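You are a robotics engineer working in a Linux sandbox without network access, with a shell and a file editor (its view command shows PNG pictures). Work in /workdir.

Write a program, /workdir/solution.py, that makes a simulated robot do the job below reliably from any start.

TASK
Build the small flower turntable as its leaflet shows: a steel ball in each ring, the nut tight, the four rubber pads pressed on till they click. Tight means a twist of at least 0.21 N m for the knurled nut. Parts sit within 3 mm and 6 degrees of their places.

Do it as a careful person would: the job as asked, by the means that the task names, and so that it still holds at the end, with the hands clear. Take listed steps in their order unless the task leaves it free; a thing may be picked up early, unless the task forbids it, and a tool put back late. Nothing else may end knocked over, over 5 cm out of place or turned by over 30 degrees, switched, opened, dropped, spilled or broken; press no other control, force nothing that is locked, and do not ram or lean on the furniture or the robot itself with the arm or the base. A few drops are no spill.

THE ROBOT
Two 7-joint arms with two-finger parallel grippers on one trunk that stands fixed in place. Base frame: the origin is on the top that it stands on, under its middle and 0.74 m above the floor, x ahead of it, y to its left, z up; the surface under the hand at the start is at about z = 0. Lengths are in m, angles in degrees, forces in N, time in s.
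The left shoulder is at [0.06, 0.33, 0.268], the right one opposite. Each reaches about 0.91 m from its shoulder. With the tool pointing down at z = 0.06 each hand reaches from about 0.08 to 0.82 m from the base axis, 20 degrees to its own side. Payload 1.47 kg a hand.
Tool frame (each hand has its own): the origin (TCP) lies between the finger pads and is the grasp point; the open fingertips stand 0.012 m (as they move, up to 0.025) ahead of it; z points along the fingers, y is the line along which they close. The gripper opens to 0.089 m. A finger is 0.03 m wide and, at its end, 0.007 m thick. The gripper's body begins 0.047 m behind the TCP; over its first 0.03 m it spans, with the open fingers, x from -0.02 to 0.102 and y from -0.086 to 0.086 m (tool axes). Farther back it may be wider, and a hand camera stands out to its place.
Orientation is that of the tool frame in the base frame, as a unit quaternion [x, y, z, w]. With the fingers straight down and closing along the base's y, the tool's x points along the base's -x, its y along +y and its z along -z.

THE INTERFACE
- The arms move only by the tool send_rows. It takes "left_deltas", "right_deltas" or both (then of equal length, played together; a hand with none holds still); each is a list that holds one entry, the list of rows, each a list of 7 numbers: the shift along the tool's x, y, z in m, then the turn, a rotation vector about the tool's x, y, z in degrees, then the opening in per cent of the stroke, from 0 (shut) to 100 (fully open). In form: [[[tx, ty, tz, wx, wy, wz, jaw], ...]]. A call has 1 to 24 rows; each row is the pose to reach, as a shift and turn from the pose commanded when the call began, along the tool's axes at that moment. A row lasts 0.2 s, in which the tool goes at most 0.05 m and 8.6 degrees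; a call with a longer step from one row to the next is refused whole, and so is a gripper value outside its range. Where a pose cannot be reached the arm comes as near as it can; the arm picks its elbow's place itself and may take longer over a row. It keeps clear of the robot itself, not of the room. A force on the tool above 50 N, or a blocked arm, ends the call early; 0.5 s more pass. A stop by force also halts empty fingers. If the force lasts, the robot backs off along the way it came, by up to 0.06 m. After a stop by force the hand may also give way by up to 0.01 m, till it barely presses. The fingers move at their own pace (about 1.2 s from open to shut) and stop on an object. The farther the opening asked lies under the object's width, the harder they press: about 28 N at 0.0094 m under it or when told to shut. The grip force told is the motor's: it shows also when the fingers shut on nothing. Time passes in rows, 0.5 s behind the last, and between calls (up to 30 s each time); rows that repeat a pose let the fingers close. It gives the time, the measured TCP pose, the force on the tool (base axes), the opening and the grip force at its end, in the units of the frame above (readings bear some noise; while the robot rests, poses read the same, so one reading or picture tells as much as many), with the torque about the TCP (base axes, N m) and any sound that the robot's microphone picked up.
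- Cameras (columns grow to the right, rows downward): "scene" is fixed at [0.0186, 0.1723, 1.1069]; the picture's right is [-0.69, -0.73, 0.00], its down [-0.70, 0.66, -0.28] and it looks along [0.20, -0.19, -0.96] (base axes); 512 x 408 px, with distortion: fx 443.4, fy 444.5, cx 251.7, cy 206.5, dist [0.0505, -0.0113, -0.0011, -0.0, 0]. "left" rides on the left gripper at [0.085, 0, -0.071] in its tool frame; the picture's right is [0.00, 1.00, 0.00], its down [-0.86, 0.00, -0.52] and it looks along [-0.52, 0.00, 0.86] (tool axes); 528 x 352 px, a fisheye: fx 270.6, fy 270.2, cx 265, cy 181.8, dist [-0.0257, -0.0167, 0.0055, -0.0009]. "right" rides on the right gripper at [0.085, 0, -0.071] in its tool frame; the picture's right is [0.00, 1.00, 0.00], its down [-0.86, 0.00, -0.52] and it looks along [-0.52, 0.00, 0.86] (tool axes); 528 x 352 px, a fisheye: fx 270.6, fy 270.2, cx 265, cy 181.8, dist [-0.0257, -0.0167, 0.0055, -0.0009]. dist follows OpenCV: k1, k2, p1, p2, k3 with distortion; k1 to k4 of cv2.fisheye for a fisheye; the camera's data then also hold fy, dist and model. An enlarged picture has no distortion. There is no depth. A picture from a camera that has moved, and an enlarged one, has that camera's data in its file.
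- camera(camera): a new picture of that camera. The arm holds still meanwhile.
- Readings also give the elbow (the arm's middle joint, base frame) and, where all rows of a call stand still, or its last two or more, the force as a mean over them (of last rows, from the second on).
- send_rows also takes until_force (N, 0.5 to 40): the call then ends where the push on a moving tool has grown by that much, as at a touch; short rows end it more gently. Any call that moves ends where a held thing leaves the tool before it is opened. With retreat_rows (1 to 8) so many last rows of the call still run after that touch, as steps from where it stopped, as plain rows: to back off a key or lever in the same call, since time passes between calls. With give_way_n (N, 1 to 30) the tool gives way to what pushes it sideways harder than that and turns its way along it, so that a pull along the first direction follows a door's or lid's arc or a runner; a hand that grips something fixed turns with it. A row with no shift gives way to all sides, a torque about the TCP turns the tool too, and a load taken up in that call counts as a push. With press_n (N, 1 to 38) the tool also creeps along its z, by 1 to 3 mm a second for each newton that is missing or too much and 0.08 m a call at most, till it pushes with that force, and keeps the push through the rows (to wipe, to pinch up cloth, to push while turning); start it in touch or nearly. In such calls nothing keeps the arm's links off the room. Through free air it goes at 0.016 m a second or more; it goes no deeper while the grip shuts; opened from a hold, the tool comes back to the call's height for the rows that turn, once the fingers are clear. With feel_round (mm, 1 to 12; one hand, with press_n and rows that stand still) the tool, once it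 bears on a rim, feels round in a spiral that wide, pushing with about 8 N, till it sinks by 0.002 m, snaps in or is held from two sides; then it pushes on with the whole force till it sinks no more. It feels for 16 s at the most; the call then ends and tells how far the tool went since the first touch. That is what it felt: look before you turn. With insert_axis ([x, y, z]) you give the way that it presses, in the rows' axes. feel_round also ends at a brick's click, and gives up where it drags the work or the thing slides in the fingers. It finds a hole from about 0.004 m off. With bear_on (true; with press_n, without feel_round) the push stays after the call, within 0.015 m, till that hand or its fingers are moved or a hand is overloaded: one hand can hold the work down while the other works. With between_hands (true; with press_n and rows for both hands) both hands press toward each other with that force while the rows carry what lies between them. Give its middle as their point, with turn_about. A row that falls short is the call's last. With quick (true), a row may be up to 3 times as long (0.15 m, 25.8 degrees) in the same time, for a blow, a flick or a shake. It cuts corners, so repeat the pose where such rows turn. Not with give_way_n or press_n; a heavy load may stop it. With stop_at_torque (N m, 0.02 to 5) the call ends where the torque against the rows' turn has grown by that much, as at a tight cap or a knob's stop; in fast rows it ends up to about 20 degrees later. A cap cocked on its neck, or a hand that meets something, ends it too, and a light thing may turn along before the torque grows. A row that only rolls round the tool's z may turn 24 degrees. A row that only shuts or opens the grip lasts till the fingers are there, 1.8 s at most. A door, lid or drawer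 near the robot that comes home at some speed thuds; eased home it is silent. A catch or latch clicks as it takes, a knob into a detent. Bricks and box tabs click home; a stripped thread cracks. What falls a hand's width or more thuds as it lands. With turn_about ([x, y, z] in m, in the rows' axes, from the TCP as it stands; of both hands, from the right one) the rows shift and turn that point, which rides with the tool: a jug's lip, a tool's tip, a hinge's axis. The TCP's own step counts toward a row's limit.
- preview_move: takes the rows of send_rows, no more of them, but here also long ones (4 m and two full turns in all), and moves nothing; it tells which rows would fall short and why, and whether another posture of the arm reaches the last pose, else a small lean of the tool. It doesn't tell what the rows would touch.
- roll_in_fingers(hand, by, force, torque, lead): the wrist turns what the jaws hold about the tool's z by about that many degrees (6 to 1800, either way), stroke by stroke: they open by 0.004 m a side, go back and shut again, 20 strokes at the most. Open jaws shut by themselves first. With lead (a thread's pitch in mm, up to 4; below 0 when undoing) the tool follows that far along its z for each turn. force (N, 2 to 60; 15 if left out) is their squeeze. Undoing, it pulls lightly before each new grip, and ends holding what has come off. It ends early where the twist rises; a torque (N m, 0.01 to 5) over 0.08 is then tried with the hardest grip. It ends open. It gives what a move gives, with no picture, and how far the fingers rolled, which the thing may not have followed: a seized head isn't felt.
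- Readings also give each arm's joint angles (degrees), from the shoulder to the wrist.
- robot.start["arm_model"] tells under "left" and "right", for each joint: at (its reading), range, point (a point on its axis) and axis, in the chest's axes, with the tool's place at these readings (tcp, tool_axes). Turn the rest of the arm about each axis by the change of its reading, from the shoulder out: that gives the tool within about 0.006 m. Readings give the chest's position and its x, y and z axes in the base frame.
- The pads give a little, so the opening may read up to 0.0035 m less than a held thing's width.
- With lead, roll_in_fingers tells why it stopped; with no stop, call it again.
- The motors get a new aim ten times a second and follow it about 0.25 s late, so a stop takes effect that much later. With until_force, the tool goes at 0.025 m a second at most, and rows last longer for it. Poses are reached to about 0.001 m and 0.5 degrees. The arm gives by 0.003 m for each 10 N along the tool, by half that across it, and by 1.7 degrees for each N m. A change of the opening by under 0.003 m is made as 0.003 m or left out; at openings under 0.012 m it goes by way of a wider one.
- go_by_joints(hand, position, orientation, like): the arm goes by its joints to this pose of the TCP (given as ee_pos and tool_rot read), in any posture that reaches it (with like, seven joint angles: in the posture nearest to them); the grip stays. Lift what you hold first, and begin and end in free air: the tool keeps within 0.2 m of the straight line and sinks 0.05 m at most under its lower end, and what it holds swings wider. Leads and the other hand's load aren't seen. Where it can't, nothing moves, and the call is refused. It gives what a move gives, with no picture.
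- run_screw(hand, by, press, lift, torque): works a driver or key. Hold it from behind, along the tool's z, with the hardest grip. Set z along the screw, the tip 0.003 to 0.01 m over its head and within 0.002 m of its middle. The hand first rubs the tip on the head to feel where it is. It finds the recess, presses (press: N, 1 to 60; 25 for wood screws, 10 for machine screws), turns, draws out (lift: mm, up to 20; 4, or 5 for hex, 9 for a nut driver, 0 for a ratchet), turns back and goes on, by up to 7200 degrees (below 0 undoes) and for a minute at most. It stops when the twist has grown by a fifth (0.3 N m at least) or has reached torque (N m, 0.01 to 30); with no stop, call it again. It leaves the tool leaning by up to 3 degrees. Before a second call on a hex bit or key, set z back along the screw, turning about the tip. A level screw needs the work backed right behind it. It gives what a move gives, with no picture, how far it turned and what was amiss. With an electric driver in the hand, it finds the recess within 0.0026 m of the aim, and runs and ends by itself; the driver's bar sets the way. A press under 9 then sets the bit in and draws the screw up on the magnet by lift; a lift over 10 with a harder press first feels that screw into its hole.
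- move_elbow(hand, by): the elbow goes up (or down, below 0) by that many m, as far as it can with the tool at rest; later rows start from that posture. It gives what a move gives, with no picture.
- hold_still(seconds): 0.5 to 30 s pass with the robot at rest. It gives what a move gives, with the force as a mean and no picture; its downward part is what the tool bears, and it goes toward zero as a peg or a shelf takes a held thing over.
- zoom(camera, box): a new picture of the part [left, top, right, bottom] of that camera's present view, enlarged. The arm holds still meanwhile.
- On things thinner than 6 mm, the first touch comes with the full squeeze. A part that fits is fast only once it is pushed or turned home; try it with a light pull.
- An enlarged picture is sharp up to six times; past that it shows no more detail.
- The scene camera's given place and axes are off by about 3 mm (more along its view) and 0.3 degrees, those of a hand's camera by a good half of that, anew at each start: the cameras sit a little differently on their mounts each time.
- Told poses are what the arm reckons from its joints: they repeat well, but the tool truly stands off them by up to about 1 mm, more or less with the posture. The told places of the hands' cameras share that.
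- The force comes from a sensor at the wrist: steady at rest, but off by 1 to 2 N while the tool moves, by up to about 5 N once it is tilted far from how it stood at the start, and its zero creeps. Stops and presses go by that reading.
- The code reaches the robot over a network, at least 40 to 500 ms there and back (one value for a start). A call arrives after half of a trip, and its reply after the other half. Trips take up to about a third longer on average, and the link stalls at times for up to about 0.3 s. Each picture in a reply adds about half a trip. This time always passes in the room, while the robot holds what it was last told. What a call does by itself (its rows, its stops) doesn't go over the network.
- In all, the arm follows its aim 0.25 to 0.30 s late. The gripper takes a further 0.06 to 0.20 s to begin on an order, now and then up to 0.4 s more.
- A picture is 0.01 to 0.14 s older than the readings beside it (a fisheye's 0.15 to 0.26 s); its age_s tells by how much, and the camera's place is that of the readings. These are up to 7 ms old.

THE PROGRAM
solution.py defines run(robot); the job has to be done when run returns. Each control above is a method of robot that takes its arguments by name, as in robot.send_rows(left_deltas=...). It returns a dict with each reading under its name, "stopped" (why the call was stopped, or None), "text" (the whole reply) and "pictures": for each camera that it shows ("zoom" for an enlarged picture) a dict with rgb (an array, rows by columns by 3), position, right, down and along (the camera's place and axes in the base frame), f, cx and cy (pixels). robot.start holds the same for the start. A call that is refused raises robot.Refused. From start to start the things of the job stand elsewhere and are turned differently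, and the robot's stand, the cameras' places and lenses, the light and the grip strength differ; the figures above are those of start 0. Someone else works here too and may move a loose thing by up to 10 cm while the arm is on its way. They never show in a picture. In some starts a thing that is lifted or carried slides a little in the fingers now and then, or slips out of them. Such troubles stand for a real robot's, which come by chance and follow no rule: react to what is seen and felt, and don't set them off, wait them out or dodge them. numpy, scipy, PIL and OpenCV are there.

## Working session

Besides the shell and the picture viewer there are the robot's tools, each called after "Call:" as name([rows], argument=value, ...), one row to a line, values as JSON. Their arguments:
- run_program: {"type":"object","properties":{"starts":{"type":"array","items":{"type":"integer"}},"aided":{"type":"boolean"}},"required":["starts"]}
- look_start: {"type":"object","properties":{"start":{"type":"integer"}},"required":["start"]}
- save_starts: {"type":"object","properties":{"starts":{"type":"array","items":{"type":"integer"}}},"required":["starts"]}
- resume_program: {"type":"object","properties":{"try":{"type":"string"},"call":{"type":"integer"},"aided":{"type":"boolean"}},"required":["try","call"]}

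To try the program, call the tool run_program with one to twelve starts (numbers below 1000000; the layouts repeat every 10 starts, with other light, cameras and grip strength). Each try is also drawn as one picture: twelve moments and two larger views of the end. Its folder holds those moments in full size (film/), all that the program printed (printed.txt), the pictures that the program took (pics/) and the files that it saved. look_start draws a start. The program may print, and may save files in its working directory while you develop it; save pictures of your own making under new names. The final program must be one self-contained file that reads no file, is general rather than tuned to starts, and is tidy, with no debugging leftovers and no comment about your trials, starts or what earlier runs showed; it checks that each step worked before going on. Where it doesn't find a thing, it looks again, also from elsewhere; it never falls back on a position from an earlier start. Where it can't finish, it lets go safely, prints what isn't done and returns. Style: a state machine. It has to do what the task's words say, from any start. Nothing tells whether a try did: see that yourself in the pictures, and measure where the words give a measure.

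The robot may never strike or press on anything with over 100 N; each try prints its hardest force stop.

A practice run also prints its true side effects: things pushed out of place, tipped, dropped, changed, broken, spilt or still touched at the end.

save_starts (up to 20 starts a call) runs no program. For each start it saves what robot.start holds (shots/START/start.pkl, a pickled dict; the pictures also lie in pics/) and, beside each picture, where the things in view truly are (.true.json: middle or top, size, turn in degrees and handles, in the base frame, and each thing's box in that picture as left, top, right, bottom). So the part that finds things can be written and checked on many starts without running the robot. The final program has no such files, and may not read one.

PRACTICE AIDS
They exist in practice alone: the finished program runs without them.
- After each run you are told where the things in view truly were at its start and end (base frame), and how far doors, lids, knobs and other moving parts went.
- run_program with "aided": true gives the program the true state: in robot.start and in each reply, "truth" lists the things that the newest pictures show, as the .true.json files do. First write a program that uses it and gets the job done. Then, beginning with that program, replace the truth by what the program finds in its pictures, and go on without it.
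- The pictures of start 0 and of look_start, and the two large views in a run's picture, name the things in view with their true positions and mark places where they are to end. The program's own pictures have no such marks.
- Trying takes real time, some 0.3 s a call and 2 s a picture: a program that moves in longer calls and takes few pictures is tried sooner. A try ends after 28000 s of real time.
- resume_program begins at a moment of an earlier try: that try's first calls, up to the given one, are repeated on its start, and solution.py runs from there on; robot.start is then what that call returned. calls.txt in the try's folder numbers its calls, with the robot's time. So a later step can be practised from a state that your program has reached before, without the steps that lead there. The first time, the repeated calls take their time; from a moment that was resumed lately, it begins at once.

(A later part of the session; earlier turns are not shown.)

Call:
run_program(starts=[23,31,25])

```text
start 23: the program ran to its end; ended at 1375 s after 604 calls; force stops 0; side effects: none; picture: runs/032_start23/film.png
truly, at the start (base frame, m): green spindle base middle [0.244, 0.066, 0.035], turned -98.0 degrees; brass bush middle [0.389, -0.062, 0.015], turned -69.0 degrees; ball cage middle [0.159, -0.139, 0.005], turned -82.0 degrees; steel ball middle [0.209, -0.354, 0.019], turned -61.0 degrees; steel ball middle [0.245, -0.334, 0.019], turned -61.0 degrees; steel ball middle [0.282, -0.313, 0.019], turned -61.0 degrees; steel ball middle [0.319, -0.293, 0.019], turned -61.0 degrees; steel ball middle [0.229, -0.391, 0.019], turned -61.0 degrees; steel ball middle [0.266, -0.371, 0.019], turned -61.0 degrees; steel ball middle [0.302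, -0.35, 0.019], turned -61.0 degrees; steel ball middle [0.339, -0.33, 0.019], turned -61.0 degrees; plywood disc middle [0.234, 0.31, 0.012], turned -85.0 degrees; thick washer middle [0.329, -0.2, 0.004], turned -79.0 degrees; knurled nut middle [0.383, -0.193, 0.006], turned -65.0 degrees; rubber pad middle [0.454, 0.203, 0.013], turned -66.0 degrees; rubber pad middle [0.379, 0.225, 0.013], turned -126.0 degrees
truly, at the end (base frame, m): green spindle base middle [0.244, 0.066, 0.035], turned -98.0 degrees; ball cage middle [0.244, 0.067, 0.025], turned -80.0 degrees; plywood disc middle [0.244, 0.067, 0.047], turned -176.0 degrees; thick washer middle [0.243, 0.066, 0.053], turned -36.0 degrees; knurled nut middle [0.244, 0.066, 0.063], turned 38.0 degrees; rubber pad middle [0.294, 0.024, 0.061], turned -101.0 degrees; rubber pad middle [0.287, 0.117, 0.061], turned -155.0 degrees; rubber pad middle [0.349, 0.097, 0.012], turned 145.0 degrees; rubber pad middle [0.201, 0.017, 0.061], turned -128.0 degrees; potted bay middle [0.294, -0.547, 0.253], turned 0.0 degrees; bay pot middle [0.3, -0.558, 0.138], turned 0.0 degrees
FAULT bush share 0.45 at [284.21  30.68  60.63] t=141.3
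MOUNT: the bush slipped out of the fingers.
MOUNT: the cage slipped out of the fingers.
FAULT pad share 0.62 at [312.83  64.62  71.12] t=827.9
MOUNT: the pad slipped out of the fingers.
FAULT pad share 0.52 at [317.6  163.49  68.94] t=1000.3
MOUNT: the pad slipped out of the fingers.
APPROACH: there is no room or reach for the hand.
APPROACH: there is no room or reach for the hand.
The pad isn't where it was; looking for it.
APPROACH: there is no room or reach for the hand.
APPROACH: there is no room or reach for the hand.
The pad isn't where it was; looking for it.
APPROACH: there is no room or reach for the hand.
APPROACH: there is no room or reach for the hand.
The pad isn't where it was; looking for it.
PICK: the fingers didn't close on the pad.
Not done: pad (1 to go), pressing the pads home.

start 31: the program ran to its end; ended at 1254 s after 633 calls; force stops 0; side effects: none; picture: runs/032_start31/film.png
truly, at the start (base frame, m): green spindle base middle [0.243, 0.013, 0.035], turned -86.0 degrees; brass bush middle [0.4, -0.14, 0.015], turned -107.0 degrees; ball cage middle [0.204, -0.203, 0.005], turned -87.0 degrees; steel ball middle [0.243, -0.326, 0.019], turned -118.0 degrees; steel ball middle [0.281, -0.346, 0.019], turned -118.0 degrees; steel ball middle [0.318, -0.365, 0.019], turned -118.0 degrees; steel ball middle [0.355, -0.384, 0.019], turned -118.0 degrees; steel ball middle [0.224, -0.363, 0.019], turned -118.0 degrees; steel ball middle [0.261, -0.383, 0.019], turned -118.0 degrees; steel ball middle [0.298, -0.402, 0.019], turned -118.0 degrees; steel ball middle [0.336, -0.422, 0.019], turned -118.0 degrees; plywood disc middle [0.23, 0.264, 0.012], turned -93.0 degrees; thick washer middle [0.329, -0.164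, 0.004], turned -106.0 degrees; knurled nut middle [0.437, -0.228, 0.006], turned -65.0 degrees; rubber pad middle [0.385, 0.173, 0.013], turned -68.0 degrees; rubber pad middle [0.402, 0.236, 0.013], turned -91.0 degrees
truly, at the end (base frame, m): green spindle base middle [0.243, 0.013, 0.035], turned -86.0 degrees; ball cage middle [0.244, 0.013, 0.025], turned -76.0 degrees; plywood disc middle [0.244, 0.013, 0.047], turned -121.0 degrees; thick washer middle [0.242, 0.013, 0.053], turned -77.0 degrees; knurled nut middle [0.243, 0.013, 0.063], turned -74.0 degrees; rubber pad middle [0.18, -0.003, 0.061], turned 102.0 degrees; rubber pad middle [0.308, 0.028, 0.061], turned -118.0 degrees; rubber pad middle [0.228, 0.077, 0.061], turned -127.0 degrees; rubber pad middle [0.259, -0.052, 0.061], turned -175.0 degrees; potted bay middle [0.294, -0.597, 0.253], turned 0.0 degrees
FAULT bush share 0.45 at [288.06 -32.51  49.85] t=129.9
MOUNT: the bush slipped out of the fingers.
MOUNT: the cage slipped out of the fingers.
PICK: the fingers didn't close on the nut.
The nut isn't where it was; looking for it.
FAULT pad share 0.62 at [274.09 147.55  46.75] t=848.4
MOUNT: the pad slipped out of the fingers.
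FAULT pad share 0.52 at [260.17  69.95  85.99] t=994.2
MOUNT: the pad slipped out of the fingers.
APPROACH: there is no room or reach for the hand.
APPROACH: there is no room or reach for the hand.
The pad isn't where it was; looking for it.
FAULT pad share 0.70 at [222.17  52.38  85.57] t=1193.8
MOUNT: the pad slipped out of the fingers.
The turntable is built.

start 25: the program ran to its end; ended at 1616 s after 766 calls; force stops 0; side effects: none; picture: runs/032_start25/film.png
truly, at the start (base frame, m): green spindle base middle [0.367, -0.041, 0.035], turned -81.0 degrees; brass bush middle [0.458, -0.18, 0.015], turned -90.0 degrees; ball cage middle [0.237, -0.248, 0.005], turned -84.0 degrees; steel ball middle [0.315, -0.386, 0.019], turned -90.0 degrees; steel ball middle [0.357, -0.386, 0.019], turned -90.0 degrees; steel ball middle [0.399, -0.385, 0.019], turned -90.0 degrees; steel ball middle [0.441, -0.385, 0.019], turned -90.0 degrees; steel ball middle [0.315, -0.428, 0.019], turned -90.0 degrees; steel ball middle [0.357, -0.428, 0.019], turned -90.0 degrees; steel ball middle [0.399, -0.427, 0.019], turned -90.0 degrees; steel ball middle [0.441, -0.427, 0.019], turned -90.0 degrees; plywood disc middle [0.314, 0.212, 0.012], turned -83.0 degrees; thick washer middle [0.381, -0.292, 0.004], turned -98.0 degrees; knurled nut middle [0.501, -0.287, 0.006], turned -99.0 degrees; rubber pad middle [0.459, 0.106, 0.013], turned -95.0 degrees; rubber pad middle [0.457, 0.177, 0.013], turned -77.0 degrees
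truly, at the end (base frame, m): green spindle base middle [0.367, -0.041, 0.035], turned -81.0 degrees; ball cage middle [0.368, -0.041, 0.025], turned -64.0 degrees; plywood disc middle [0.367, -0.041, 0.047], turned -107.0 degrees; thick washer middle [0.366, -0.041, 0.053], turned -63.0 degrees; knurled nut middle [0.367, -0.041, 0.063], turned -149.0 degrees; rubber pad middle [0.336, 0.017, 0.061], turned -112.0 degrees; rubber pad middle [0.425, -0.011, 0.061], turned -95.0 degrees; rubber pad middle [0.308, -0.072, 0.061], turned -140.0 degrees; rubber pad middle [0.397, -0.1, 0.061], turned -134.0 degrees; potted bay middle [0.344, -0.647, 0.253], turned 0.0 degrees
FAULT bush share 0.45 at [ 408.69 -107.76   39.9 ] t=131.9
MOUNT: the bush slipped out of the fingers.
SET_DOWN: the bush slipped out of the fingers.
MOUNT: the bush slipped out of the fingers.
FAULT pad share 0.62 at [420.65  23.59  64.15] t=952.3
MOUNT: the pad slipped out of the fingers.
FAULT pad share 0.52 at [366.31  38.92  71.27] t=1114.1
MOUNT: the pad slipped out of the fingers.
The pad isn't where it was; looking for it.
APPROACH: there is no room or reach for the hand.
MOUNT: the pad doesn't go home.
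FAULT pad share 0.70 at [335.25  15.03  89.53] t=1325.2
MOUNT: the pad slipped out of the fingers.
APPROACH: there is no room or reach for the hand.
The turntable is built.
```

```bash
cd /workdir; for r in 032_start23 032_start31; do grep -B7 "the cage slipped" runs/$r/log.txt | sed 's/ sw=.*out=[0-9.]*//; s/the commanded pose.*//' | cut -c1-170; done;  grep -B8 "T.*: the bush slipped" runs/032_start25/log.txt | tail -22 | sed 's/ sw=.*out=[0-9.]*//; s/the commanded pose.*//' | cut -c1-170
```

```text
   203.2 r send_ n=1  p=[ 159.4 -139.1   31.1] gap=42.0 F=[0.1, 0.0, 0.1]  
   204.7 r send_ n=1  p=[ 159.5 -139.2   31.3] gap=34.1 F=[0.2, 0.0, 1.1]  
   205.9 r send_ n=2  p=[ 159.1 -139.7   47.1] gap=34.1 F=[-0.3, -0.1, -0.4]  
== mount cage t=205.9
   209.2 r send_ n=12  p=[244.3  66.1 111. ] gap=34.1 F=[0.1, 0.1, -0.5]  
   210.2 r send_ n=1  p=[244.2  65.8 111.1] gap=34.1 F=[0.0, -0.1, -0.5]  
   211.4 r send_ n=1  p=[244.8  64.9 109.9] gap=24.0 F=[0.0, 0.0, 0.2] stopped in row 1 (right hand): the held thing left the tool; 
!! MOUNT: the cage slipped out of the fingers.
   214.6 l send_ n=1  p=[ 203.9 -203.    36.5] gap=41.9 F=[-0.4, 0.9, 0.2]  
   216.3 l send_ n=6 {'until_force': 3.0} p=[ 204.  -203.3   29.8] gap=41.9 F=[-0.3, 1.1, 0.8] stopped in row 6 (left hand): TOUCH; 
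   217.2 l send_ n=1  p=[ 204.3 -203.3   30.5] gap=41.9 F=[-0.3, 0.9, 0.2]  
   218.6 l send_ n=1  p=[ 204.1 -203.5   30.8] gap=32.7 F=[-0.4, 0.7, 1.1]  
   219.6 l send_ n=2  p=[ 203.6 -203.5   47. ] gap=32.7 F=[-0.4, 0.4, -0.1]  
== mount cage t=219.6
   221.4 l send_ n=13  p=[ 219.5 -114.1   66.2] gap=23.1 F=[-0.4, 1.1, 0.3] stopped in row 6 (left hand): the held thing left the tool; 
!! MOUNT: the cage slipped out of the fingers.
   133.2 r send_ n=1  p=[ 408.4 -107.7   75.7] gap=7.6 F=[0.2, 0.3, -0.1]  
!! MOUNT: the bush slipped out of the fingers.
--
   166.1 r send_ n=3  p=[ 450.2 -154.5   49.1] gap=32.0 F=[0.0, 0.4, -0.2]  
   167.0 r send_ n=1  p=[ 449.9 -154.2   50.1] gap=32.0 F=[-0.2, 0.2, -0.4]  
   170.4 r send_ n=14 {'until_force': 3.0} p=[ 449.9 -154.5   28.9] gap=32.0 F=[-0.3, 0.6, 0.5] stopped in row 14 (right hand): TOUCH; 
   171.2 r send_ n=1  p=[ 449.9 -154.6   29.7] gap=32.0 F=[-0.2, 0.5, 0.0]  
   172.7 r send_ n=1  p=[ 450.  -154.6   29.7] gap=16.9 F=[-0.1, 0.6, 0.0]  
   173.8 r send_ n=2  p=[ 449.5 -154.7   46. ] gap=16.9 F=[-0.1, 0.3, -0.6]  
== set_down bush t=173.8
   177.0 r send_ n=15  p=[ 451.7 -211.6   68.6] gap=8.3 F=[-0.1, 0.9, -0.2] stopped in row 12 (right hand): the held thing left the tool; 
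!! SET_DOWN: the bush slipped out of the fingers.
--
   239.0 r send_ n=1  p=[ 440.  -224.3   57.4] gap=32.0 F=[0.3, 0.4, -0.2]  
   239.8 r send_ n=1  p=[ 440.1 -224.2   57.4] gap=32.0 F=[0.2, 0.4, -0.5]  
   244.2 r send_ n=19 {'until_force': 3.0} p=[ 440.7 -223.5   24.9] gap=32.0 F=[0.4, 0.1, 0.4] stopped in row 19 (right hand): TOUCH; 
   245.2 r send_ n=1  p=[ 439.6 -223.8   37.2] gap=32.0 F=[0.7, 0.3, -0.5]  
   246.7 r send_ n=1  p=[ 439.9 -224.    37.1] gap=16.9 F=[0.3, 0.1, -0.2]  
   247.8 r send_ n=2  p=[ 439.7 -223.8   53.8] gap=16.9 F=[0.0, 0.0, -1.1]  
== mount bush t=247.8
   250.5 r send_ n=12  p=[372.2 -57.1 129.7] gap=7.9 F=[0.2, 0.2, -0.1] stopped in row 11 (right hand): the held thing left the tool; 
!! MOUNT: the bush slipped out of the fingers.
```

```bash
cd /workdir; f(){ awk "/$2/{c++} c>=1" runs/$1/log.txt | sed 's/ F=.*sw=/ sw=/; s/the commanded pose.*//; s/ moved \[[^]]*\]//' | cut -c1-130; }; f 032_start23 "FAULT pad share 0.52" | grep -v "score 0.[0-5]\|== calib\|== insp\|== recov\|disc score\|  48\.\|  47\." | awk '/== (search|pick|set_down|mount|survey)|!!|pad score/' | head -24; f 032_start31 "FAULT pad share 0.52" | grep -v "score 0.[0-5]\|== calib\|== insp\|== recov\|disc score" | awk '/== (search|pick|set_down|mount|survey)|!!|pad score/' | head -24
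```

```text
!! FAULT pad share 0.52 at [317.6  163.49  68.94] t=1000.3
!! MOUNT: the pad slipped out of the fingers.
== search pad t=1006.8
    fit#169 pad score 0.62 at [235.27  36.48  59.19] yaw 7.5 tilt 90.0
    fit#170 pad score 0.66 at [241.12  37.43  58.93] yaw 5.9 tilt 90.0
    fit#172 pad score 0.62 at [235.27  36.48  59.19] yaw 7.4 tilt 90.0
    fit#179 pad score 0.62 at [235.27  36.48  59.2 ] yaw 7.5 tilt 90.0
    fit#180 pad score 0.66 at [241.12  37.43  58.92] yaw 5.9 tilt 90.0
    fit#182 pad score 0.62 at [235.27  36.48  59.19] yaw 7.4 tilt 90.0
    fit#199 pad score 0.64 at [240.72  36.72  56.24] yaw 6.5 tilt 89.9
    fit#200 pad score 0.66 at [246.95 109.9   60.26] yaw -83.5 tilt 90.0
    fit#201 pad score 0.78 at [239.45 109.01  60.11] yaw -83.2 tilt 90.0
    fit#208 pad score 0.71 at [234.86  96.41  61.53] yaw 6.6 tilt 90.0
    fit#219 pad score 0.67 at [246.98 109.9   60.52] yaw -263.5 tilt 90.0
    fit#225 pad score 0.80 at [234.59 108.15  39.9 ] yaw -83.0 tilt 88.7
    fit#257 pad score 0.79 at [241.3   55.96  60.33] yaw 86.9 tilt 90.0
    fit#258 pad score 0.62 at [242.37  80.45  60.53] yaw 86.8 tilt 90.0
    fit#263 pad score 0.74 at [242.3   87.16  73.82] yaw 0.0 tilt 180.0
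    fit#264 pad score 0.68 at [230.28  77.64  59.48] yaw -3.2 tilt 90.0
    fit#265 pad score 0.78 at [230.36  77.99  59.93] yaw -0.4 tilt 90.0
    fit#266 pad score 0.63 at [255.38  77.99  59.49] yaw 2.5 tilt 90.0
    fit#267 pad score 0.64 at [240.61  57.6   61.33] yaw 78.2 tilt 90.0
    fit#269 pad score 0.74 at [234.85  61.43  60.51] yaw 23.2 tilt 90.0
    fit#270 pad score 0.66 at [258.08  69.4   59.6 ] yaw 20.5 tilt 90.0
!! FAULT pad share 0.52 at [260.17  69.95  85.99] t=994.2
!! MOUNT: the pad slipped out of the fingers.
    fit#200 pad score 1.00 at [233.77  77.    48.08] yaw 0.0 tilt 0.0
    fit#202 pad score 1.00 at [255.05 -53.49  48.06] yaw 0.0 tilt 0.0
    fit#203 pad score 1.00 at [309.73  22.67  47.94] yaw 0.0 tilt 0.0
== search pad t=999.3
    fit#219 pad score 0.65 at [259.52 -17.18  60.26] yaw 54.8 tilt 90.0
    fit#224 pad score 0.65 at [259.52 -17.18  60.27] yaw 54.8 tilt 90.0
    fit#234 pad score 0.66 at [259.65 -16.99  60.28] yaw 54.8 tilt 88.8
    fit#286 pad score 0.62 at [315.22  90.96  12.44] yaw -244.3 tilt 90.0
    fit#288 pad score 0.62 at [315.22  90.96  12.44] yaw -244.3 tilt 90.0
    fit#291 pad score 0.62 at [315.22  90.96  12.44] yaw -244.3 tilt 90.0
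    fit#296 pad score 0.62 at [315.01  90.53  14.72] yaw -243.8 tilt 89.8
    fit#343 pad score 0.67 at [216.11  24.05  60.22] yaw 54.6 tilt 90.0
    fit#347 pad score 0.60 at [230.6   44.53  60.33] yaw 54.9 tilt 90.0
    fit#348 pad score 0.67 at [216.13  24.03  60.45] yaw 54.6 tilt 90.0
    fit#352 pad score 0.60 at [230.61  44.52  60.5 ] yaw 54.9 tilt 90.0
    fit#358 pad score 0.67 at [216.11  23.9   61.08] yaw 54.5 tilt 88.6
    fit#405 pad score 0.64 at [264.33 -10.16  60.58] yaw 54.6 tilt 90.0
    fit#409 pad score 0.61 at [278.88  10.28  60.68] yaw 54.5 tilt 90.0
    fit#410 pad score 0.64 at [264.34 -10.17  60.53] yaw 54.6 tilt 90.0
    fit#414 pad score 0.61 at [278.88  10.27  60.65] yaw 54.5 tilt 90.0
    fit#420 pad score 0.64 at [264.26 -10.19  61.13] yaw 54.6 tilt 89.2
    fit#468 pad score 0.62 at [219.76  28.75  60.07] yaw 56.5 tilt 90.0
```

```bash
cd /workdir; ls; wc -l src/*.py; ls runs 2>/dev/null | tail -5; cat dev/build.sh
```

```text
__pycache__
dev
pics
runs
shots
solution.py
src
start0
  106 src/10_geometry.py
  156 src/20_shapes.py
  210 src/30_vision.py
  123 src/40_terrain.py
  265 src/50_arm.py
  807 src/60_job.py
 1667 total
031_start25
031_start31
032_start23
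032_start25
032_start31
#!/bin/bash
cd /workdir; cat src/*.py "$@" > solution.py; python3 -m py_compile solution.py && wc -l solution.py
```

```bash
cd /workdir; cat src/10_geometry.py src/20_shapes.py
```

```text
"""Builds the small flower turntable as its leaflet shows.

Order of work: bush, cage, eight balls, disc, washer, nut, four pads. Parts are found with the
hand cameras by fitting their outlines to enlarged pictures; heights are felt with the fingertips.
Lengths are in m, angles in degrees, forces in N.
"""
import heapq
import itertools
from contextlib import suppress
from dataclasses import dataclass, field, replace
from enum import Enum, auto
from functools import cached_property, lru_cache

import cv2
import numpy as np
from scipy.ndimage import gaussian_filter1d
from scipy.optimize import least_squares
from scipy.spatial.transform import Rotation

ORIGIN = np.zeros(3)
UP = np.array([0.0, 0.0, 1.0])
FINGERS_DOWN = np.diag([-1.0, 1.0, -1.0])


class Trouble(Exception):
    """One attempt at a step has gone wrong; the step may be tried again."""


# ---------------------------------------------------------------- geometry

def vec(*values):
    return np.array(values, float)


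def norm(v):
    return np.linalg.norm(v, axis=-1)


def unit(v):
    return v / np.maximum(norm(v), 1e-12)[..., None]


def turn(x=0.0, y=0.0, z=0.0):
    """The matrix of a rotation vector in degrees."""
    return cv2.Rodrigues(np.radians(vec(x, y, z)))[0]


def turn_vector(R):
    return Rotation.from_matrix(R).as_rotvec(degrees=True)


def bearing(v):
    return np.degrees(np.arctan2(v[1], v[0]))


def polar(radius, angle, z=0.0):
    return vec(radius * np.cos(np.radians(angle)), radius * np.sin(np.radians(angle)), z)


def wrap(angle, period=360.0):
    return (angle + period / 2) % period - period / 2


def swing(a, b):
    """The shortest rotation that takes the unit vector a to b."""
    axis = np.cross(a, b)
    if norm(axis) < 1e-9:
        return np.eye(3) if a @ b > 0 else turn(x=180)
    return turn(*unit(axis) * np.degrees(np.arctan2(norm(axis), a @ b)))


def tool_axes(yaw, lean=0.0):
    """Fingers down, camera towards the robot at yaw 0; a positive lean lowers the camera."""
    return turn(z=yaw) @ turn(y=-lean) @ FINGERS_DOWN


@dataclass
class Pose:
    p: np.ndarray
    R: np.ndarray = field(default_factory=lambda: np.eye(3))

    def __matmul__(self, other):
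        if isinstance(other, Pose):
            return Pose(self @ other.p, self.R @ other.R)
        return np.asarray(other) @ self.R.T + self.p

    def inv(self):
        return Pose(-self.p @ self.R, self.R.T)

    def shifted(self, shift):
        return Pose(self.p + shift, self.R)

    def at_height(self, z):
        return Pose(vec(*self.p[:2], z), self.R)

    @property
    def yaw(self):
        """The turn about the upright that is left when the tilt is taken out."""
        axis = self.R[:, 2]
        return bearing((swing(axis, UP if axis[2] > 0 else -UP) @ self.R)[:, 1]) - 90

    @property
    def tilt(self):
        return np.degrees(np.arccos(np.clip(self.R[2, 2], -1, 1)))


# ---------------------------------------------------------------- the parts' shapes

def ring_points(radius, z=0.0, count=None):
    count = count or int(np.clip(radius * 5000, 28, 120))
    angles = np.linspace(0, 2 * np.pi, count, endpoint=False)
    return np.c_[radius * np.cos(angles), radius * np.sin(angles), np.full(count, z)]


def circle(radius, z, at=(0, 0, 0), facing=UP):
    """A line on a flat face: its points, its directions there and the way the face looks."""
    points = ring_points(radius, z)
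    return points + at, unit(np.cross(UP, points)), facing


def line(a, b, facing=UP):
    a, b = vec(*a), vec(*b)
    count = int(np.clip(norm(b - a) / 0.002, 4, 30))
    points = np.linspace(a, b, 2 * count + 1)[1::2]
    return points, np.tile(unit(b - a), (count, 1)), facing


def rectangle(x0, x1, y0, y1, z, corner=0.0):
    return ([line((x0 + corner, y, z), (x1 - corner, y, z)) for y in (y0, y1)]
            + [line((x, y0 + corner, z), (x, y1 - corner, z)) for x in (x0, x1)])


def corners(low, high):
    return vec(*itertools.product(*zip(low, high)))


def turned_edges(profile, eye):
    """Outline and creases of a convex turned solid; profile lists (radius, z) from the foot up."""
    closed = vec((0, profile[0][1]), *profile, (0, profile[-1][1]))
    normals = unit(np.diff(closed, axis=0)[:, ::-1] * (1, -1))
    for i, (radius, z) in enumerate(profile):
        points = ring_points(radius, z)
        outwards = unit(points * (1, 1, 0))
        below, above = (((n[0] * outwards + n[1] * UP) * (eye - points)).sum(1) > 0 for n in normals[i:i + 2])
        shown = (below | above) if normals[i] @ normals[i + 1] < 0.8 else (below != above)
        yield points[shown], np.cross(UP, outwards)[shown]
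    for (r0, z0), (r1, z1), n in zip(profile, profile[1:], normals[1:]):
        cosine = (n[0] * r0 - n[1] * (eye[2] - z0)) / max(n[0] * norm(eye[:2]), 1e-9)
        if abs(cosine) < 1 and z1 - z0 > 0.003:
            for side in (-1, 1):
                angle = bearing(eye) + side * np.degrees(np.arccos(cosine))
                yield line(polar(r0, angle, z0), polar(r1, angle, z1))[:2]


def drum(radius, foot, top, chamfer=0.0):
    if not chamfer:
        return [(radius, foot), (radius, top)]
    return [(radius, foot), (radius, top - chamfer), (radius - chamfer, top)]


@dataclass(eq=False)
class Shape:
    """A thing as it stands: the origin is in the middle of its foot and z points up."""
    name: str
    colour: str
    radius: float
    height: float
    solids: list = field(default_factory=list)      # (profile, place of its axis)
    lines: list = field(default_factory=list)
    face: np.ndarray = None                         # points at which the colour shows
    period: float = 0.0                             # the turn after which it looks the same; 0 if round
    slabs: list = field(default_factory=list)       # corner points of further convex pieces

    def edges(self, eye):
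        """Points on the edges that show from eye, and the edges' directions there."""
        found = [(points + at, along) for profile, at in self.solids
                 for points, along in turned_edges(profile, eye - at)]
        found += [(points, along) for points, along, facing in self.lines if (eye - points[0]) @ facing > 0]
        return tuple(np.concatenate(column) for column in zip(*found))

    @cached_property
    def pieces(self):
        """The corner points of each convex piece."""
        return self.slabs + [np.concatenate([ring_points(r, z, 32) for r, z in profile]) + at
                             for profile, at in self.solids]

    def points(self, pose):
        return pose @ np.concatenate(self.pieces)

    def middle(self, pose):
        return pose @ (UP * self.height / 2)

    def foot(self, pose):
        return self.points(pose)[:, 2].min()

    def resting(self, place, R):
        """The pose with the axes R in which the middle is over place and the lowest point level with it."""
        turned = Pose(ORIGIN, R)
        return turned.shifted(place - vec(*self.middle(turned)[:2], self.foot(turned)))


class MirrorBall(Shape):
    """Besides its faint outline, a polished ball shows where the mirrored table ends."""

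    def edges(self, eye):
        middle = UP * self.radius
        view = unit(eye - middle)
        outline = ring_points(1.0, count=40) @ swing(UP, view).T
        horizon = unit(view + unit(ring_points(1.0, -0.05, count=40)))
        loops = [middle + self.radius * loop for loop in (outline, horizon)]
        return np.concatenate(loops), unit(np.concatenate([np.roll(p, -1, 0) - np.roll(p, 1, 0) for p in loops]))


def sleeve(name, colour, radius, height, bore, chamfer=0.0):
    profile = drum(radius, chamfer, height, chamfer)
    if chamfer:
        profile.insert(0, (radius - chamfer, 0))
    bores = [circle(r, z, facing=facing) for r in {bore, bore + chamfer} for z, facing in ((height, UP), (0, -UP))]
    return Shape(name, colour, radius, height, [(profile, ORIGIN)], bores, ring_points((radius + bore) / 2, height, 12))


BASE_TOP, DISC_TOP, PEG_TOP, SPINDLE_TOP = 0.020, 0.048, 0.059, 0.069
RINGS = [polar(0.060, 45 * i) for i in range(8)]
PEGS = [polar(0.066, 45 + 90 * i) for i in range(4)]
POCKETS = [vec(x, y, 0.011) for x in (-0.021, 0.021) for y in (-0.063, -0.021, 0.021, 0.063)]

BASE = Shape("base", "plain", 0.095, BASE_TOP,
             solids=[(drum(0.095, 0, BASE_TOP, 0.001), ORIGIN), (drum(0.004, BASE_TOP, SPINDLE_TOP, 0.001), ORIGIN)],
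             lines=[circle(0.0479, BASE_TOP), circle(0.0721, BASE_TOP)],
             face=ring_points(0.060, BASE_TOP, 16))
CAGE = Shape("cage", "plain", 0.072, 0.009, period=45,
             solids=[(drum(0.017, 0, 0.009), ORIGIN)] + [(drum(0.012, 0, 0.009), at) for at in RINGS],
             slabs=[corners((0, -0.003, 0), (0.05, 0.003, 0.006)) @ turn(z=45 * i).T for i in range(8)],
             lines=[circle(0.0095, 0.009)] + [circle(0.00875, 0.009, at) for at in RINGS]
             + [line(*vec((0.018, y, 0.006), (0.047, y, 0.006)) @ turn(z=45 * i).T)
                for i in range(8) for y in (-0.003, 0.003)],
             face=np.concatenate([ring_points(r, 0.009, 8) for r in (0.013, 0.025, 0.040)]))
DISC_FACE = Shape("disc", "wood", 0.095, 0.012, period=180,
                  solids=[(drum(0.095, 0, 0.012), ORIGIN)],
                  lines=rectangle(-0.018, 0.018, 0.018, 0.043, 0.012, 0.005)
                  + rectangle(-0.018, 0.018, -0.043, -0.018, 0.012, 0.005),
                  face=ring_points(0.086, 0.012, 16))
DISC = replace(DISC_FACE, lines=DISC_FACE.lines + [circle(0.0095, 0.012)],
               solids=DISC_FACE.solids + [(drum(0.004, 0.012, 0.023, 0.0012), at) for at in PEGS])
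TRAY = Shape("ball block", "wood", 0.090, 0.014, period=180,
             slabs=[corners((-0.040, -0.082, 0), (0.040, 0.082, 0.014))],
             lines=rectangle(-0.040, 0.040, -0.082, 0.082, 0.014),
             face=vec(*itertools.product((-0.034, 0, 0.034), (-0.075, -0.042, 0, 0.042, 0.075), (0.014,))))
BALL = MirrorBall("ball", "sparkling", 0.008, 0.016, face=ring_points(0.003, 0.014, 6),
                  solids=[([(0.001, 0), (0.008, 0.005), (0.008, 0.011), (0.001, 0.016)], ORIGIN)])
PAD = Shape("pad", "black", 0.012, 0.025,
            solids=[([(0.012, 0)] + [tuple(vec(0.008, 0.021) + polar(0.004, 22.5 * i)[:2]) for i in range(5)], ORIGIN)],
            lines=[circle(0.004, 0, facing=-UP)],
            face=ring_points(0.006, 0.025, 8))
BUSH = sleeve("bush", "brass", 0.009, 0.029, 0.00435, 0.0005)
WASHER = sleeve("washer", "plain", 0.014, 0.008, 0.0044, 0.0005)
NUT = Shape("nut", "brass", 0.0146, 0.012,
            solids=[([(0.012, 0), (0.0146, 0.002), (0.0146, 0.012)], ORIGIN)],
            lines=[circle(0.0043, 0.012)],
            face=ring_points(0.009, 0.012, 12))
```

```bash
cd /workdir; cat src/30_vision.py src/40_terrain.py
```

```text
# ---------------------------------------------------------------- pictures

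def ramp(value, zero, one):
    return np.clip((value - zero) / (one - zero), 0, 1)


def chroma(rgb):
    return np.log(rgb[..., ::2] + 4) - np.log(rgb[..., 1:2] + 4)


def colour_map(colour, rgb, table):
    """How well each pixel suits a colour, from 0 to 1; table is the table's chroma in that camera."""
    tint = chroma(rgb)
    warmth = tint[..., 0] - tint[..., 1]
    in_shade = np.clip(tint @ table / max(table @ table, 0.04), 1, 2)[..., None] * table
    like_table = ramp(norm(tint - in_shade) / max(norm(table), 0.2), 0.65, 0.35)
    if colour == "table":
        return like_table
    if colour == "brass":
        return ramp(warmth, 0.3, 0.7)
    if colour == "wood":
        return ramp(warmth, 0.0, 0.2)
    if colour == "sparkling":
        light = cv2.GaussianBlur(np.log(rgb.mean(-1) + 8), (0, 0), 1.0)
        (xx, xy), (_, yy) = (np.gradient(slope) for slope in np.gradient(light))
        spots = (-(xx + yy) / 2 - np.hypot((xx - yy) / 2, xy)).clip(0)
        return ramp(np.sqrt(cv2.GaussianBlur(spots ** 2, (0, 0), 4.0)), 0.005, 0.015)
    if colour == "black":
        light = rgb.mean(-1)
        around = cv2.medianBlur(light.astype(np.uint8), min(2 * (min(light.shape) // 3) + 1, 71))
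        return ramp((light + 4) / (around + 4.0), 0.8, 0.55)
    return ramp(warmth, 0.55, 0.35) * (1 - like_table)


class Picture:
    """A hand camera's picture. Boxes (pose, low corner, high corner) in hides block its view."""

    def __init__(self, data, mount=Pose(ORIGIN), hides=(), table=None):
        self.rgb = data["rgb"].astype(np.float32)
        axes = np.array([data["right"], data["down"], data["along"]]).T
        self.camera = Pose(vec(*data["position"]), Rotation.from_matrix(axes).as_matrix()) @ mount
        self.focus = vec(data["f"], data.get("fy", data["f"]))
        self.centre = vec(data["cx"], data["cy"])
        self.fisheye = data["dist"] if data.get("model") == "fisheye" else None
        self.size = vec(*self.rgb.shape[1::-1])
        self.hides = list(hides)
        self.table = table

    def project(self, points, camera=None):
        local = (camera or self.camera).inv() @ points
        flat = local[..., :2] / np.maximum(local[..., 2:], 1e-3)
        if self.fisheye is not None:
            off_axis = np.arctan(norm(flat))
            flat = unit(flat) * (off_axis * np.polyval([*self.fisheye[::-1], 1], off_axis ** 2))[..., None]
        return self.centre + self.focus * flat

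    def pixels_per_metre(self, point):
        return self.focus[0] / norm(point - self.camera.p)

    def sees(self, points):
        pixels = self.project(points)
        seen = ((pixels > 3) & (pixels < self.size - 4)).all(-1)
        for pose, low, high in self.hides:
            eye = pose.inv() @ self.camera.p
            rays = pose.inv() @ points - eye + 1e-12
            a, b = (low - eye) / rays, (high - eye) / rays
            enters, leaves = np.minimum(a, b).max(-1), np.maximum(a, b).min(-1)
            seen &= (enters > leaves) | (enters > 1) | (leaves < 0)
        return seen

    def sample(self, pixels, blur=0.0):
        rgb = cv2.GaussianBlur(self.rgb, (0, 0), blur) if blur > 0.5 else self.rgb
        return cv2.remap(rgb, pixels.astype(np.float32), None, cv2.INTER_LINEAR, borderMode=cv2.BORDER_REPLICATE)

    def top_view(self, xs, ys, z):
        """The level z as seen from above (x down the rows, y along them), and where it is seen."""
        points = np.stack(np.meshgrid(xs, ys, z, indexing="ij"), -1)[:, :, 0]
        shrink = (xs[1] - xs[0]) * self.pixels_per_metre(points.mean((0, 1)))
        return self.sample(self.project(points), 0.35 * shrink), self.sees(points)

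    def find_edges(self, shape, pose, window):
        """Pairs the shape's edges with the picture's, looking up to window metres to each side."""
        points, along = shape.edges(pose.inv() @ self.camera.p)
        seen = self.sees(pose @ points)
        points, along = points[seen], along[seen]
        pixels = self.project(pose @ points)
        along = unit(self.project(pose @ (points + 1e-4 * along)) - pixels)
        across = along[:, ::-1] * (1, -1)
        if not len(points):
            return points, pixels, across, np.zeros(0, bool)
        scale = self.pixels_per_metre(pose.p)
        window = max(1.5, window * scale)
        steps = np.arange(-int(2 * window) - 8, int(2 * window) + 9) / 2
        normal = pixels[:, None] + steps[:, None] * across[:, None]
        strips = [self.sample(normal + k * along[:, None]) for k in np.linspace(-1, 1, 5) * np.clip(0.0006 * scale, 1, 4)]
        slope = 2 * norm(gaussian_filter1d(np.mean(strips, 0), 1.6, axis=1, order=1))
        peak = (slope >= np.roll(slope, 1, 1)) & (slope > np.roll(slope, -1, 1)) & (abs(steps) <= window)
        best = np.argmax(peak * np.sqrt(slope) * np.exp(-(steps / window) ** 2), 1).clip(1, len(steps) - 2)
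        before, top, after = (slope[np.arange(len(best)), best + k] for k in (-1, 0, 1))
        offset = steps[best] + np.clip(0.25 * (before - after) / np.minimum(before - 2 * top + after, -1e-6), -0.5, 0.5)
        return points, pixels + offset[:, None] * across, across, peak.any(1) & (top > self.faintest_edge)

    @cached_property
    def faintest_edge(self):
        smooth = cv2.GaussianBlur(self.rgb, (0, 0), 1.0)
        return 1.0 + 3.0 * np.quantile(norm(np.diff(smooth[::4], axis=1)), 0.4)


@dataclass
class Fit:
    pose: Pose
    score: float                # the share of the shape's edges that the pictures bear out
    mount: Pose = None          # the correction of the camera's place, where that was fitted too


LEVEL = vec(0.01, 0.01, 0.0007, 0, 0, 10)       # how far a fit may shift (m) and turn (degrees) a thing
ANY_WAY = vec(0.01, 0.01, 0.005, 10, 10, 10)


def fit(shape, pose, pictures, freedom=LEVEL, window=0.002, mount_freedom=np.zeros(6)):
    """Moves the shape from pose till its edges lie on those of the pictures."""
    sigma = np.r_[freedom, mount_freedom]
    free = sigma > 0
    middle = shape.middle(pose)

    def unpack(x):
        v = np.zeros(12)
        v[free] = x * sigma[free]
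        R = turn(*v[3:6])
        if not shape.period:
            R = swing(pose.R[:, 2], R @ pose.R[:, 2])
        return Pose(middle + v[:3] + R @ (pose.p - middle), R @ pose.R), Pose(v[6:9], turn(*v[9:]))

    def pair_up(x, window):
        placed, mount = unpack(x)
        return [(picture, *picture.find_edges(shape, picture.camera @ mount.inv() @ picture.camera.inv() @ placed, window))
                for picture in pictures]

    def misses(x, pairs):
        placed, mount = unpack(x)
        return np.concatenate([((picture.project(placed @ points, picture.camera @ mount) - pixels) * across).sum(1)[found]
                               for picture, points, pixels, across, found in pairs])

    def cost(x, pairs, tolerance):
        relative = misses(x, pairs) / tolerance
        weight = np.sqrt(60 * len(pictures) / max(len(relative), 60))
        return np.r_[weight * np.sign(relative) * np.sqrt(np.log1p(relative ** 2)), x]

    x = np.zeros(free.sum())
    scale = pictures[0].pixels_per_metre(middle)
    for width in np.geomspace(max(window, 0.0005), 0.0005, 5):
        x = least_squares(cost, x, args=(pair_up(x, width), max(0.4, width * scale / 4)), max_nfev=12).x
    pairs = pair_up(x, 0.0005)
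    shown = sum(len(pair[1]) for pair in pairs)
    placed, mount = unpack(x)
    return Fit(placed, (abs(misses(x, pairs)) < max(0.9, 0.0004 * scale)).sum() / max(shown, 30), mount)


def edge_maps(rgb):
    """For eight directions across an edge: how clearly such an edge runs at or beside each pixel."""
    smooth = cv2.GaussianBlur(np.log(rgb + 12), (0, 0), 0.7)
    dx, dy = np.gradient(smooth, axis=(0, 1))
    slopes = [norm(dx * np.cos(a) + dy * np.sin(a)) for a in np.arange(8) * np.pi / 8]
    floor = 0.02 + 2 * np.median(slopes[0])
    clear = [(slopes[k] - slopes[k - 4]).clip(0) / (slopes[k] + floor) for k in range(8)]
    return [cv2.GaussianBlur(c.astype(np.float32), (0, 0), 0.6) for c in clear]


def match(shape, poses, pictures, reach, cell, count=1):
    """Slides the shape, in each of the poses, by up to reach (in x, in y) over the pictures' top views.

    Returns the best count places as fits, scored by edges and colour.
    """
    centre = shape.middle(poses[0])
    level = centre[2] + abs(poses[0].R[2, 2]) * shape.height / 2
    slide = np.ceil(np.broadcast_to(reach, 2) / cell).astype(int)
    border = int((shape.radius + 1.3 * shape.height) / cell) + 2
    xs, ys = (centre[k] + cell * np.arange(-slide[k] - border, slide[k] + border + 1) for k in (0, 1))
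    close_up = np.max(reach) < 0.04
    sums = np.zeros((len(poses), 2, 2, *(2 * slide + 1)), np.float32)
    for picture in pictures:
        rgb, seen = picture.top_view(xs, ys, level)
        seen = seen.astype(np.float32)
        maps = [m * seen for m in edge_maps(rgb) + [colour_map(shape.colour, rgb, picture.table).astype(np.float32)]]
        eye = picture.camera.p if close_up else centre + 2 * UP

        def cells(points):
            return (eye + (points - eye) * (level - eye[2]) / (points[:, 2:] - eye[2]) - centre)[:, :2] / cell + border

        for pose, total in zip(poses, sums):
            points, along = shape.edges(pose.inv() @ eye)
            points, along = (column[::len(points) // 130 + 1] for column in (points, along))
            along = cells(pose @ (points + 1e-4 * along)) - cells(pose @ points)
            directions = np.round(bearing(along.T) / 22.5 + 4).astype(int) % 8
            for cue, spots, layers in ((0, points, directions), (1, shape.face, itertools.repeat(8))):
                for (i, j), layer in zip(np.round(cells(pose @ spots)).astype(int).clip(0, 2 * border), layers):
                    window = np.s_[i:i + 2 * slide[0] + 1, j:j + 2 * slide[1] + 1]
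                    total[cue, 0] += maps[layer][window] / len(spots)
                    total[cue, 1] += seen[window] / len(spots)
    edge, colour = np.moveaxis(sums[:, :, 0] / np.maximum(sums[:, :, 1], 0.6), 1, 0)
    scores = edge * (1 - (0.3 if close_up else 0.75) * (1 - colour))
    which, score = scores.argmax(0), scores.max(0)
    fits = []
    for _ in range(count):
        i, j = np.unravel_index(score.argmax(), score.shape)
        fits.append(Fit(poses[which[i, j]].shifted(vec(i - slide[0], j - slide[1], 0) * cell), float(score[i, j])))
        cv2.circle(score, (int(j), int(i)), 4 if close_up else int(1.5 * shape.radius / cell), 0, -1)
    return fits


# ---------------------------------------------------------------- the hand's bulk and what is in its way

CAMERA = Pose(vec(0.085, 0, -0.071), turn(y=-31.2) @ turn(z=90))
STROKE = 0.089
POSTS = [(0.0, 0.0, 0.065), (0.06, 0.33, 0.077), (0.06, -0.33, 0.077)]      # the robot's own: x, y, radius
SILL = 0.05         # how far something may stand out from a wall


def fingertip(gap):
    """How far the fingertips stand ahead of the TCP at this opening."""
    return np.sqrt(0.055 ** 2 - (0.0355 - (STROKE - gap) / 2) ** 2) - 0.0305


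def finger_boxes(gap):
    """Boxes (low corner, high corner) round the fingers in the tool frame, the two ends first."""
    tip = fingertip(gap)
    steps = [(0.0075, tip - 0.012, tip), (0.014, tip - 0.03, tip - 0.012), (0.042, -0.047, tip - 0.03)]
    boxes = []
    for thickness, back, front in steps:
        boxes.append((vec(-0.015, gap / 2, back), vec(0.015, gap / 2 + thickness, front)))
        boxes.append((vec(-0.015, -gap / 2 - thickness, back), vec(0.015, -gap / 2, front)))
    return boxes


def box_surface(low, high, pitch):
    grid = np.stack(np.meshgrid(*(np.linspace(a, b, int((b - a) / pitch) + 2) for a, b in zip(low, high))), -1)
    return grid[(np.isclose(grid, low) | np.isclose(grid, high)).any(-1)]


@lru_cache(maxsize=None)
def hand_points(gap):
    """Points on the fingers and points on the rest of the hand and wrist, in the tool frame."""
    body = [((-0.02, -0.07, -0.077), (0.02, 0.07, -0.047), 0.008),
            ((0.02, -0.03, -0.1), (0.102, 0.03, -0.047), 0.008),
            ((-0.04, -0.06, -0.16), (0.04, 0.06, -0.077), 0.02),
            ((-0.05, -0.05, -0.33), (0.05, 0.05, -0.16), 0.03)]
    return (np.concatenate([box_surface(*box, 0.006) for box in finger_boxes(gap)]),
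            np.concatenate([box_surface(*box) for box in body]))


def finger_ends(gap):
    return np.concatenate([box_surface(*box, 0.004) for box in finger_boxes(gap)[:2]])


def lowest_finger(pose, gap):
    return (pose @ np.concatenate([corners(*box) for box in finger_boxes(gap)[:2]]))[:, 2].min()


@dataclass
class Room:
    heights: np.ndarray = 0.0
    walls: tuple = (-0.8, 0.8)      # the y of the right and of the left one

    def leeway(self, points, *shoulders):
        """How far the points keep from the robot's posts, from these shoulders on them and from the side walls."""
        gaps = [norm(points[:, :2] - (x, y)) - radius for x, y, radius in POSTS]
        gaps += [norm((points - shoulder)[:, :2]) - 0.12 * ramp(points[:, 2], -0.1, 0.22) for shoulder in shoulders]
        return np.concatenate(gaps + [points[:, 1] - self.walls[0] - SILL, self.walls[1] - SILL - points[:, 1]]).min()


class Terrain:
    """The heights of whatever stands on the table, on a grid."""
    CELL = 0.002
    XS, YS = np.arange(-0.2, 0.9, CELL), np.arange(-0.8, 0.8, CELL)

    def __init__(self, things, room=Room()):
        self.room = room
        heights = np.zeros((len(self.XS), len(self.YS)), np.float32)
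        pieces = [thing.pose @ piece for thing in things for piece in thing.shape.pieces]
        pieces += [ring_points(0.065, 0.02, 32) + (x, y, 0) for x, y, _ in POSTS]
        for piece in sorted(pieces, key=lambda points: points[:, 2].max()):
            hull = cv2.convexHull(np.stack(self.cells(piece)[::-1], -1).astype(np.int32))
            cv2.fillConvexPoly(heights, hull, float(piece[:, 2].max()))
        self.widened = {0: np.maximum(heights, np.float32(room.heights))}

    def cells(self, points):
        return tuple(np.round((points[..., k] - axis[0]) / self.CELL).astype(int).clip(0, len(axis) - 1)
                     for k, axis in enumerate((self.XS, self.YS)))

    def heights(self, margin=0):
        """The grid with everything widened by margin."""
        if margin not in self.widened:
            size = 2 * round(margin / self.CELL) + 1
            self.widened[margin] = cv2.dilate(self.widened[0], cv2.getStructuringElement(cv2.MORPH_ELLIPSE, (size, size)))
        return self.widened[margin]

    def under(self, points, margin=0):
        return self.heights(margin)[self.cells(points)]

    def clearance(self, points, margin=0):
        return (points[:, 2] - self.under(points, margin)).min()

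    def crowding(self, pose, gap, shoulder, give=0.0):
        """A price for the lack of room round the hand; the fingertips may reach give into what is under them."""
        fingers, body = (pose @ points for points in hand_points(round(gap, 3)))
        leeway = self.room.leeway(np.r_[fingers, body] + UP * 0.05, shoulder)
        for margin, price in ((0, np.inf), (0.002, 40), (0.004, 12), (0.008, 4), (0.014, 2), (0.024, 1)):
            if leeway < max(2 * margin, 0.004) or self.clearance(fingers, margin) < -give or self.clearance(body, margin) < margin / 2:
                return price
        return 0


def table_chroma(pictures):
    views = [picture.top_view(np.arange(0.12, 0.5, 0.005), np.arange(-0.42, 0.42, 0.005), 0.0) for picture in pictures]
    return np.median(np.concatenate([chroma(rgb[seen]) for rgb, seen in views]), 0)


def map_room(pictures, things):
    """Where the table ends, a wall is taken to stand; ahead it leans back as steeply as the leaflet does."""
    table = Terrain(things).heights(0.02) > 0
    for picture in pictures:
        rgb, seen = picture.top_view(Terrain.XS, Terrain.YS, 0.0)
        table |= seen & (colour_map("table", cv2.blur(rgb, (3, 3)), picture.table) > 0.5)
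    table = cv2.morphologyEx(table.astype(np.uint8), cv2.MORPH_OPEN, np.ones((5, 5), np.uint8))
    table = cv2.morphologyEx(table, cv2.MORPH_CLOSE, np.ones((25, 25), np.uint8))
    beyond = np.logical_or.accumulate((table == 0) & (Terrain.XS[:, None] > 0.2))
    heights = (1.6 * Terrain.CELL * np.cumsum(beyond, 0)).clip(0, 0.3)
    beside = beyond[np.searchsorted(Terrain.XS, 0.3)] & (abs(Terrain.YS) > 0.42)
    heights[:, beside] = 0.04
    edges = Terrain.YS[beside]
    return Room(heights, (edges[edges < 0].max(initial=-0.8), edges[edges > 0].min(initial=0.8)))
```

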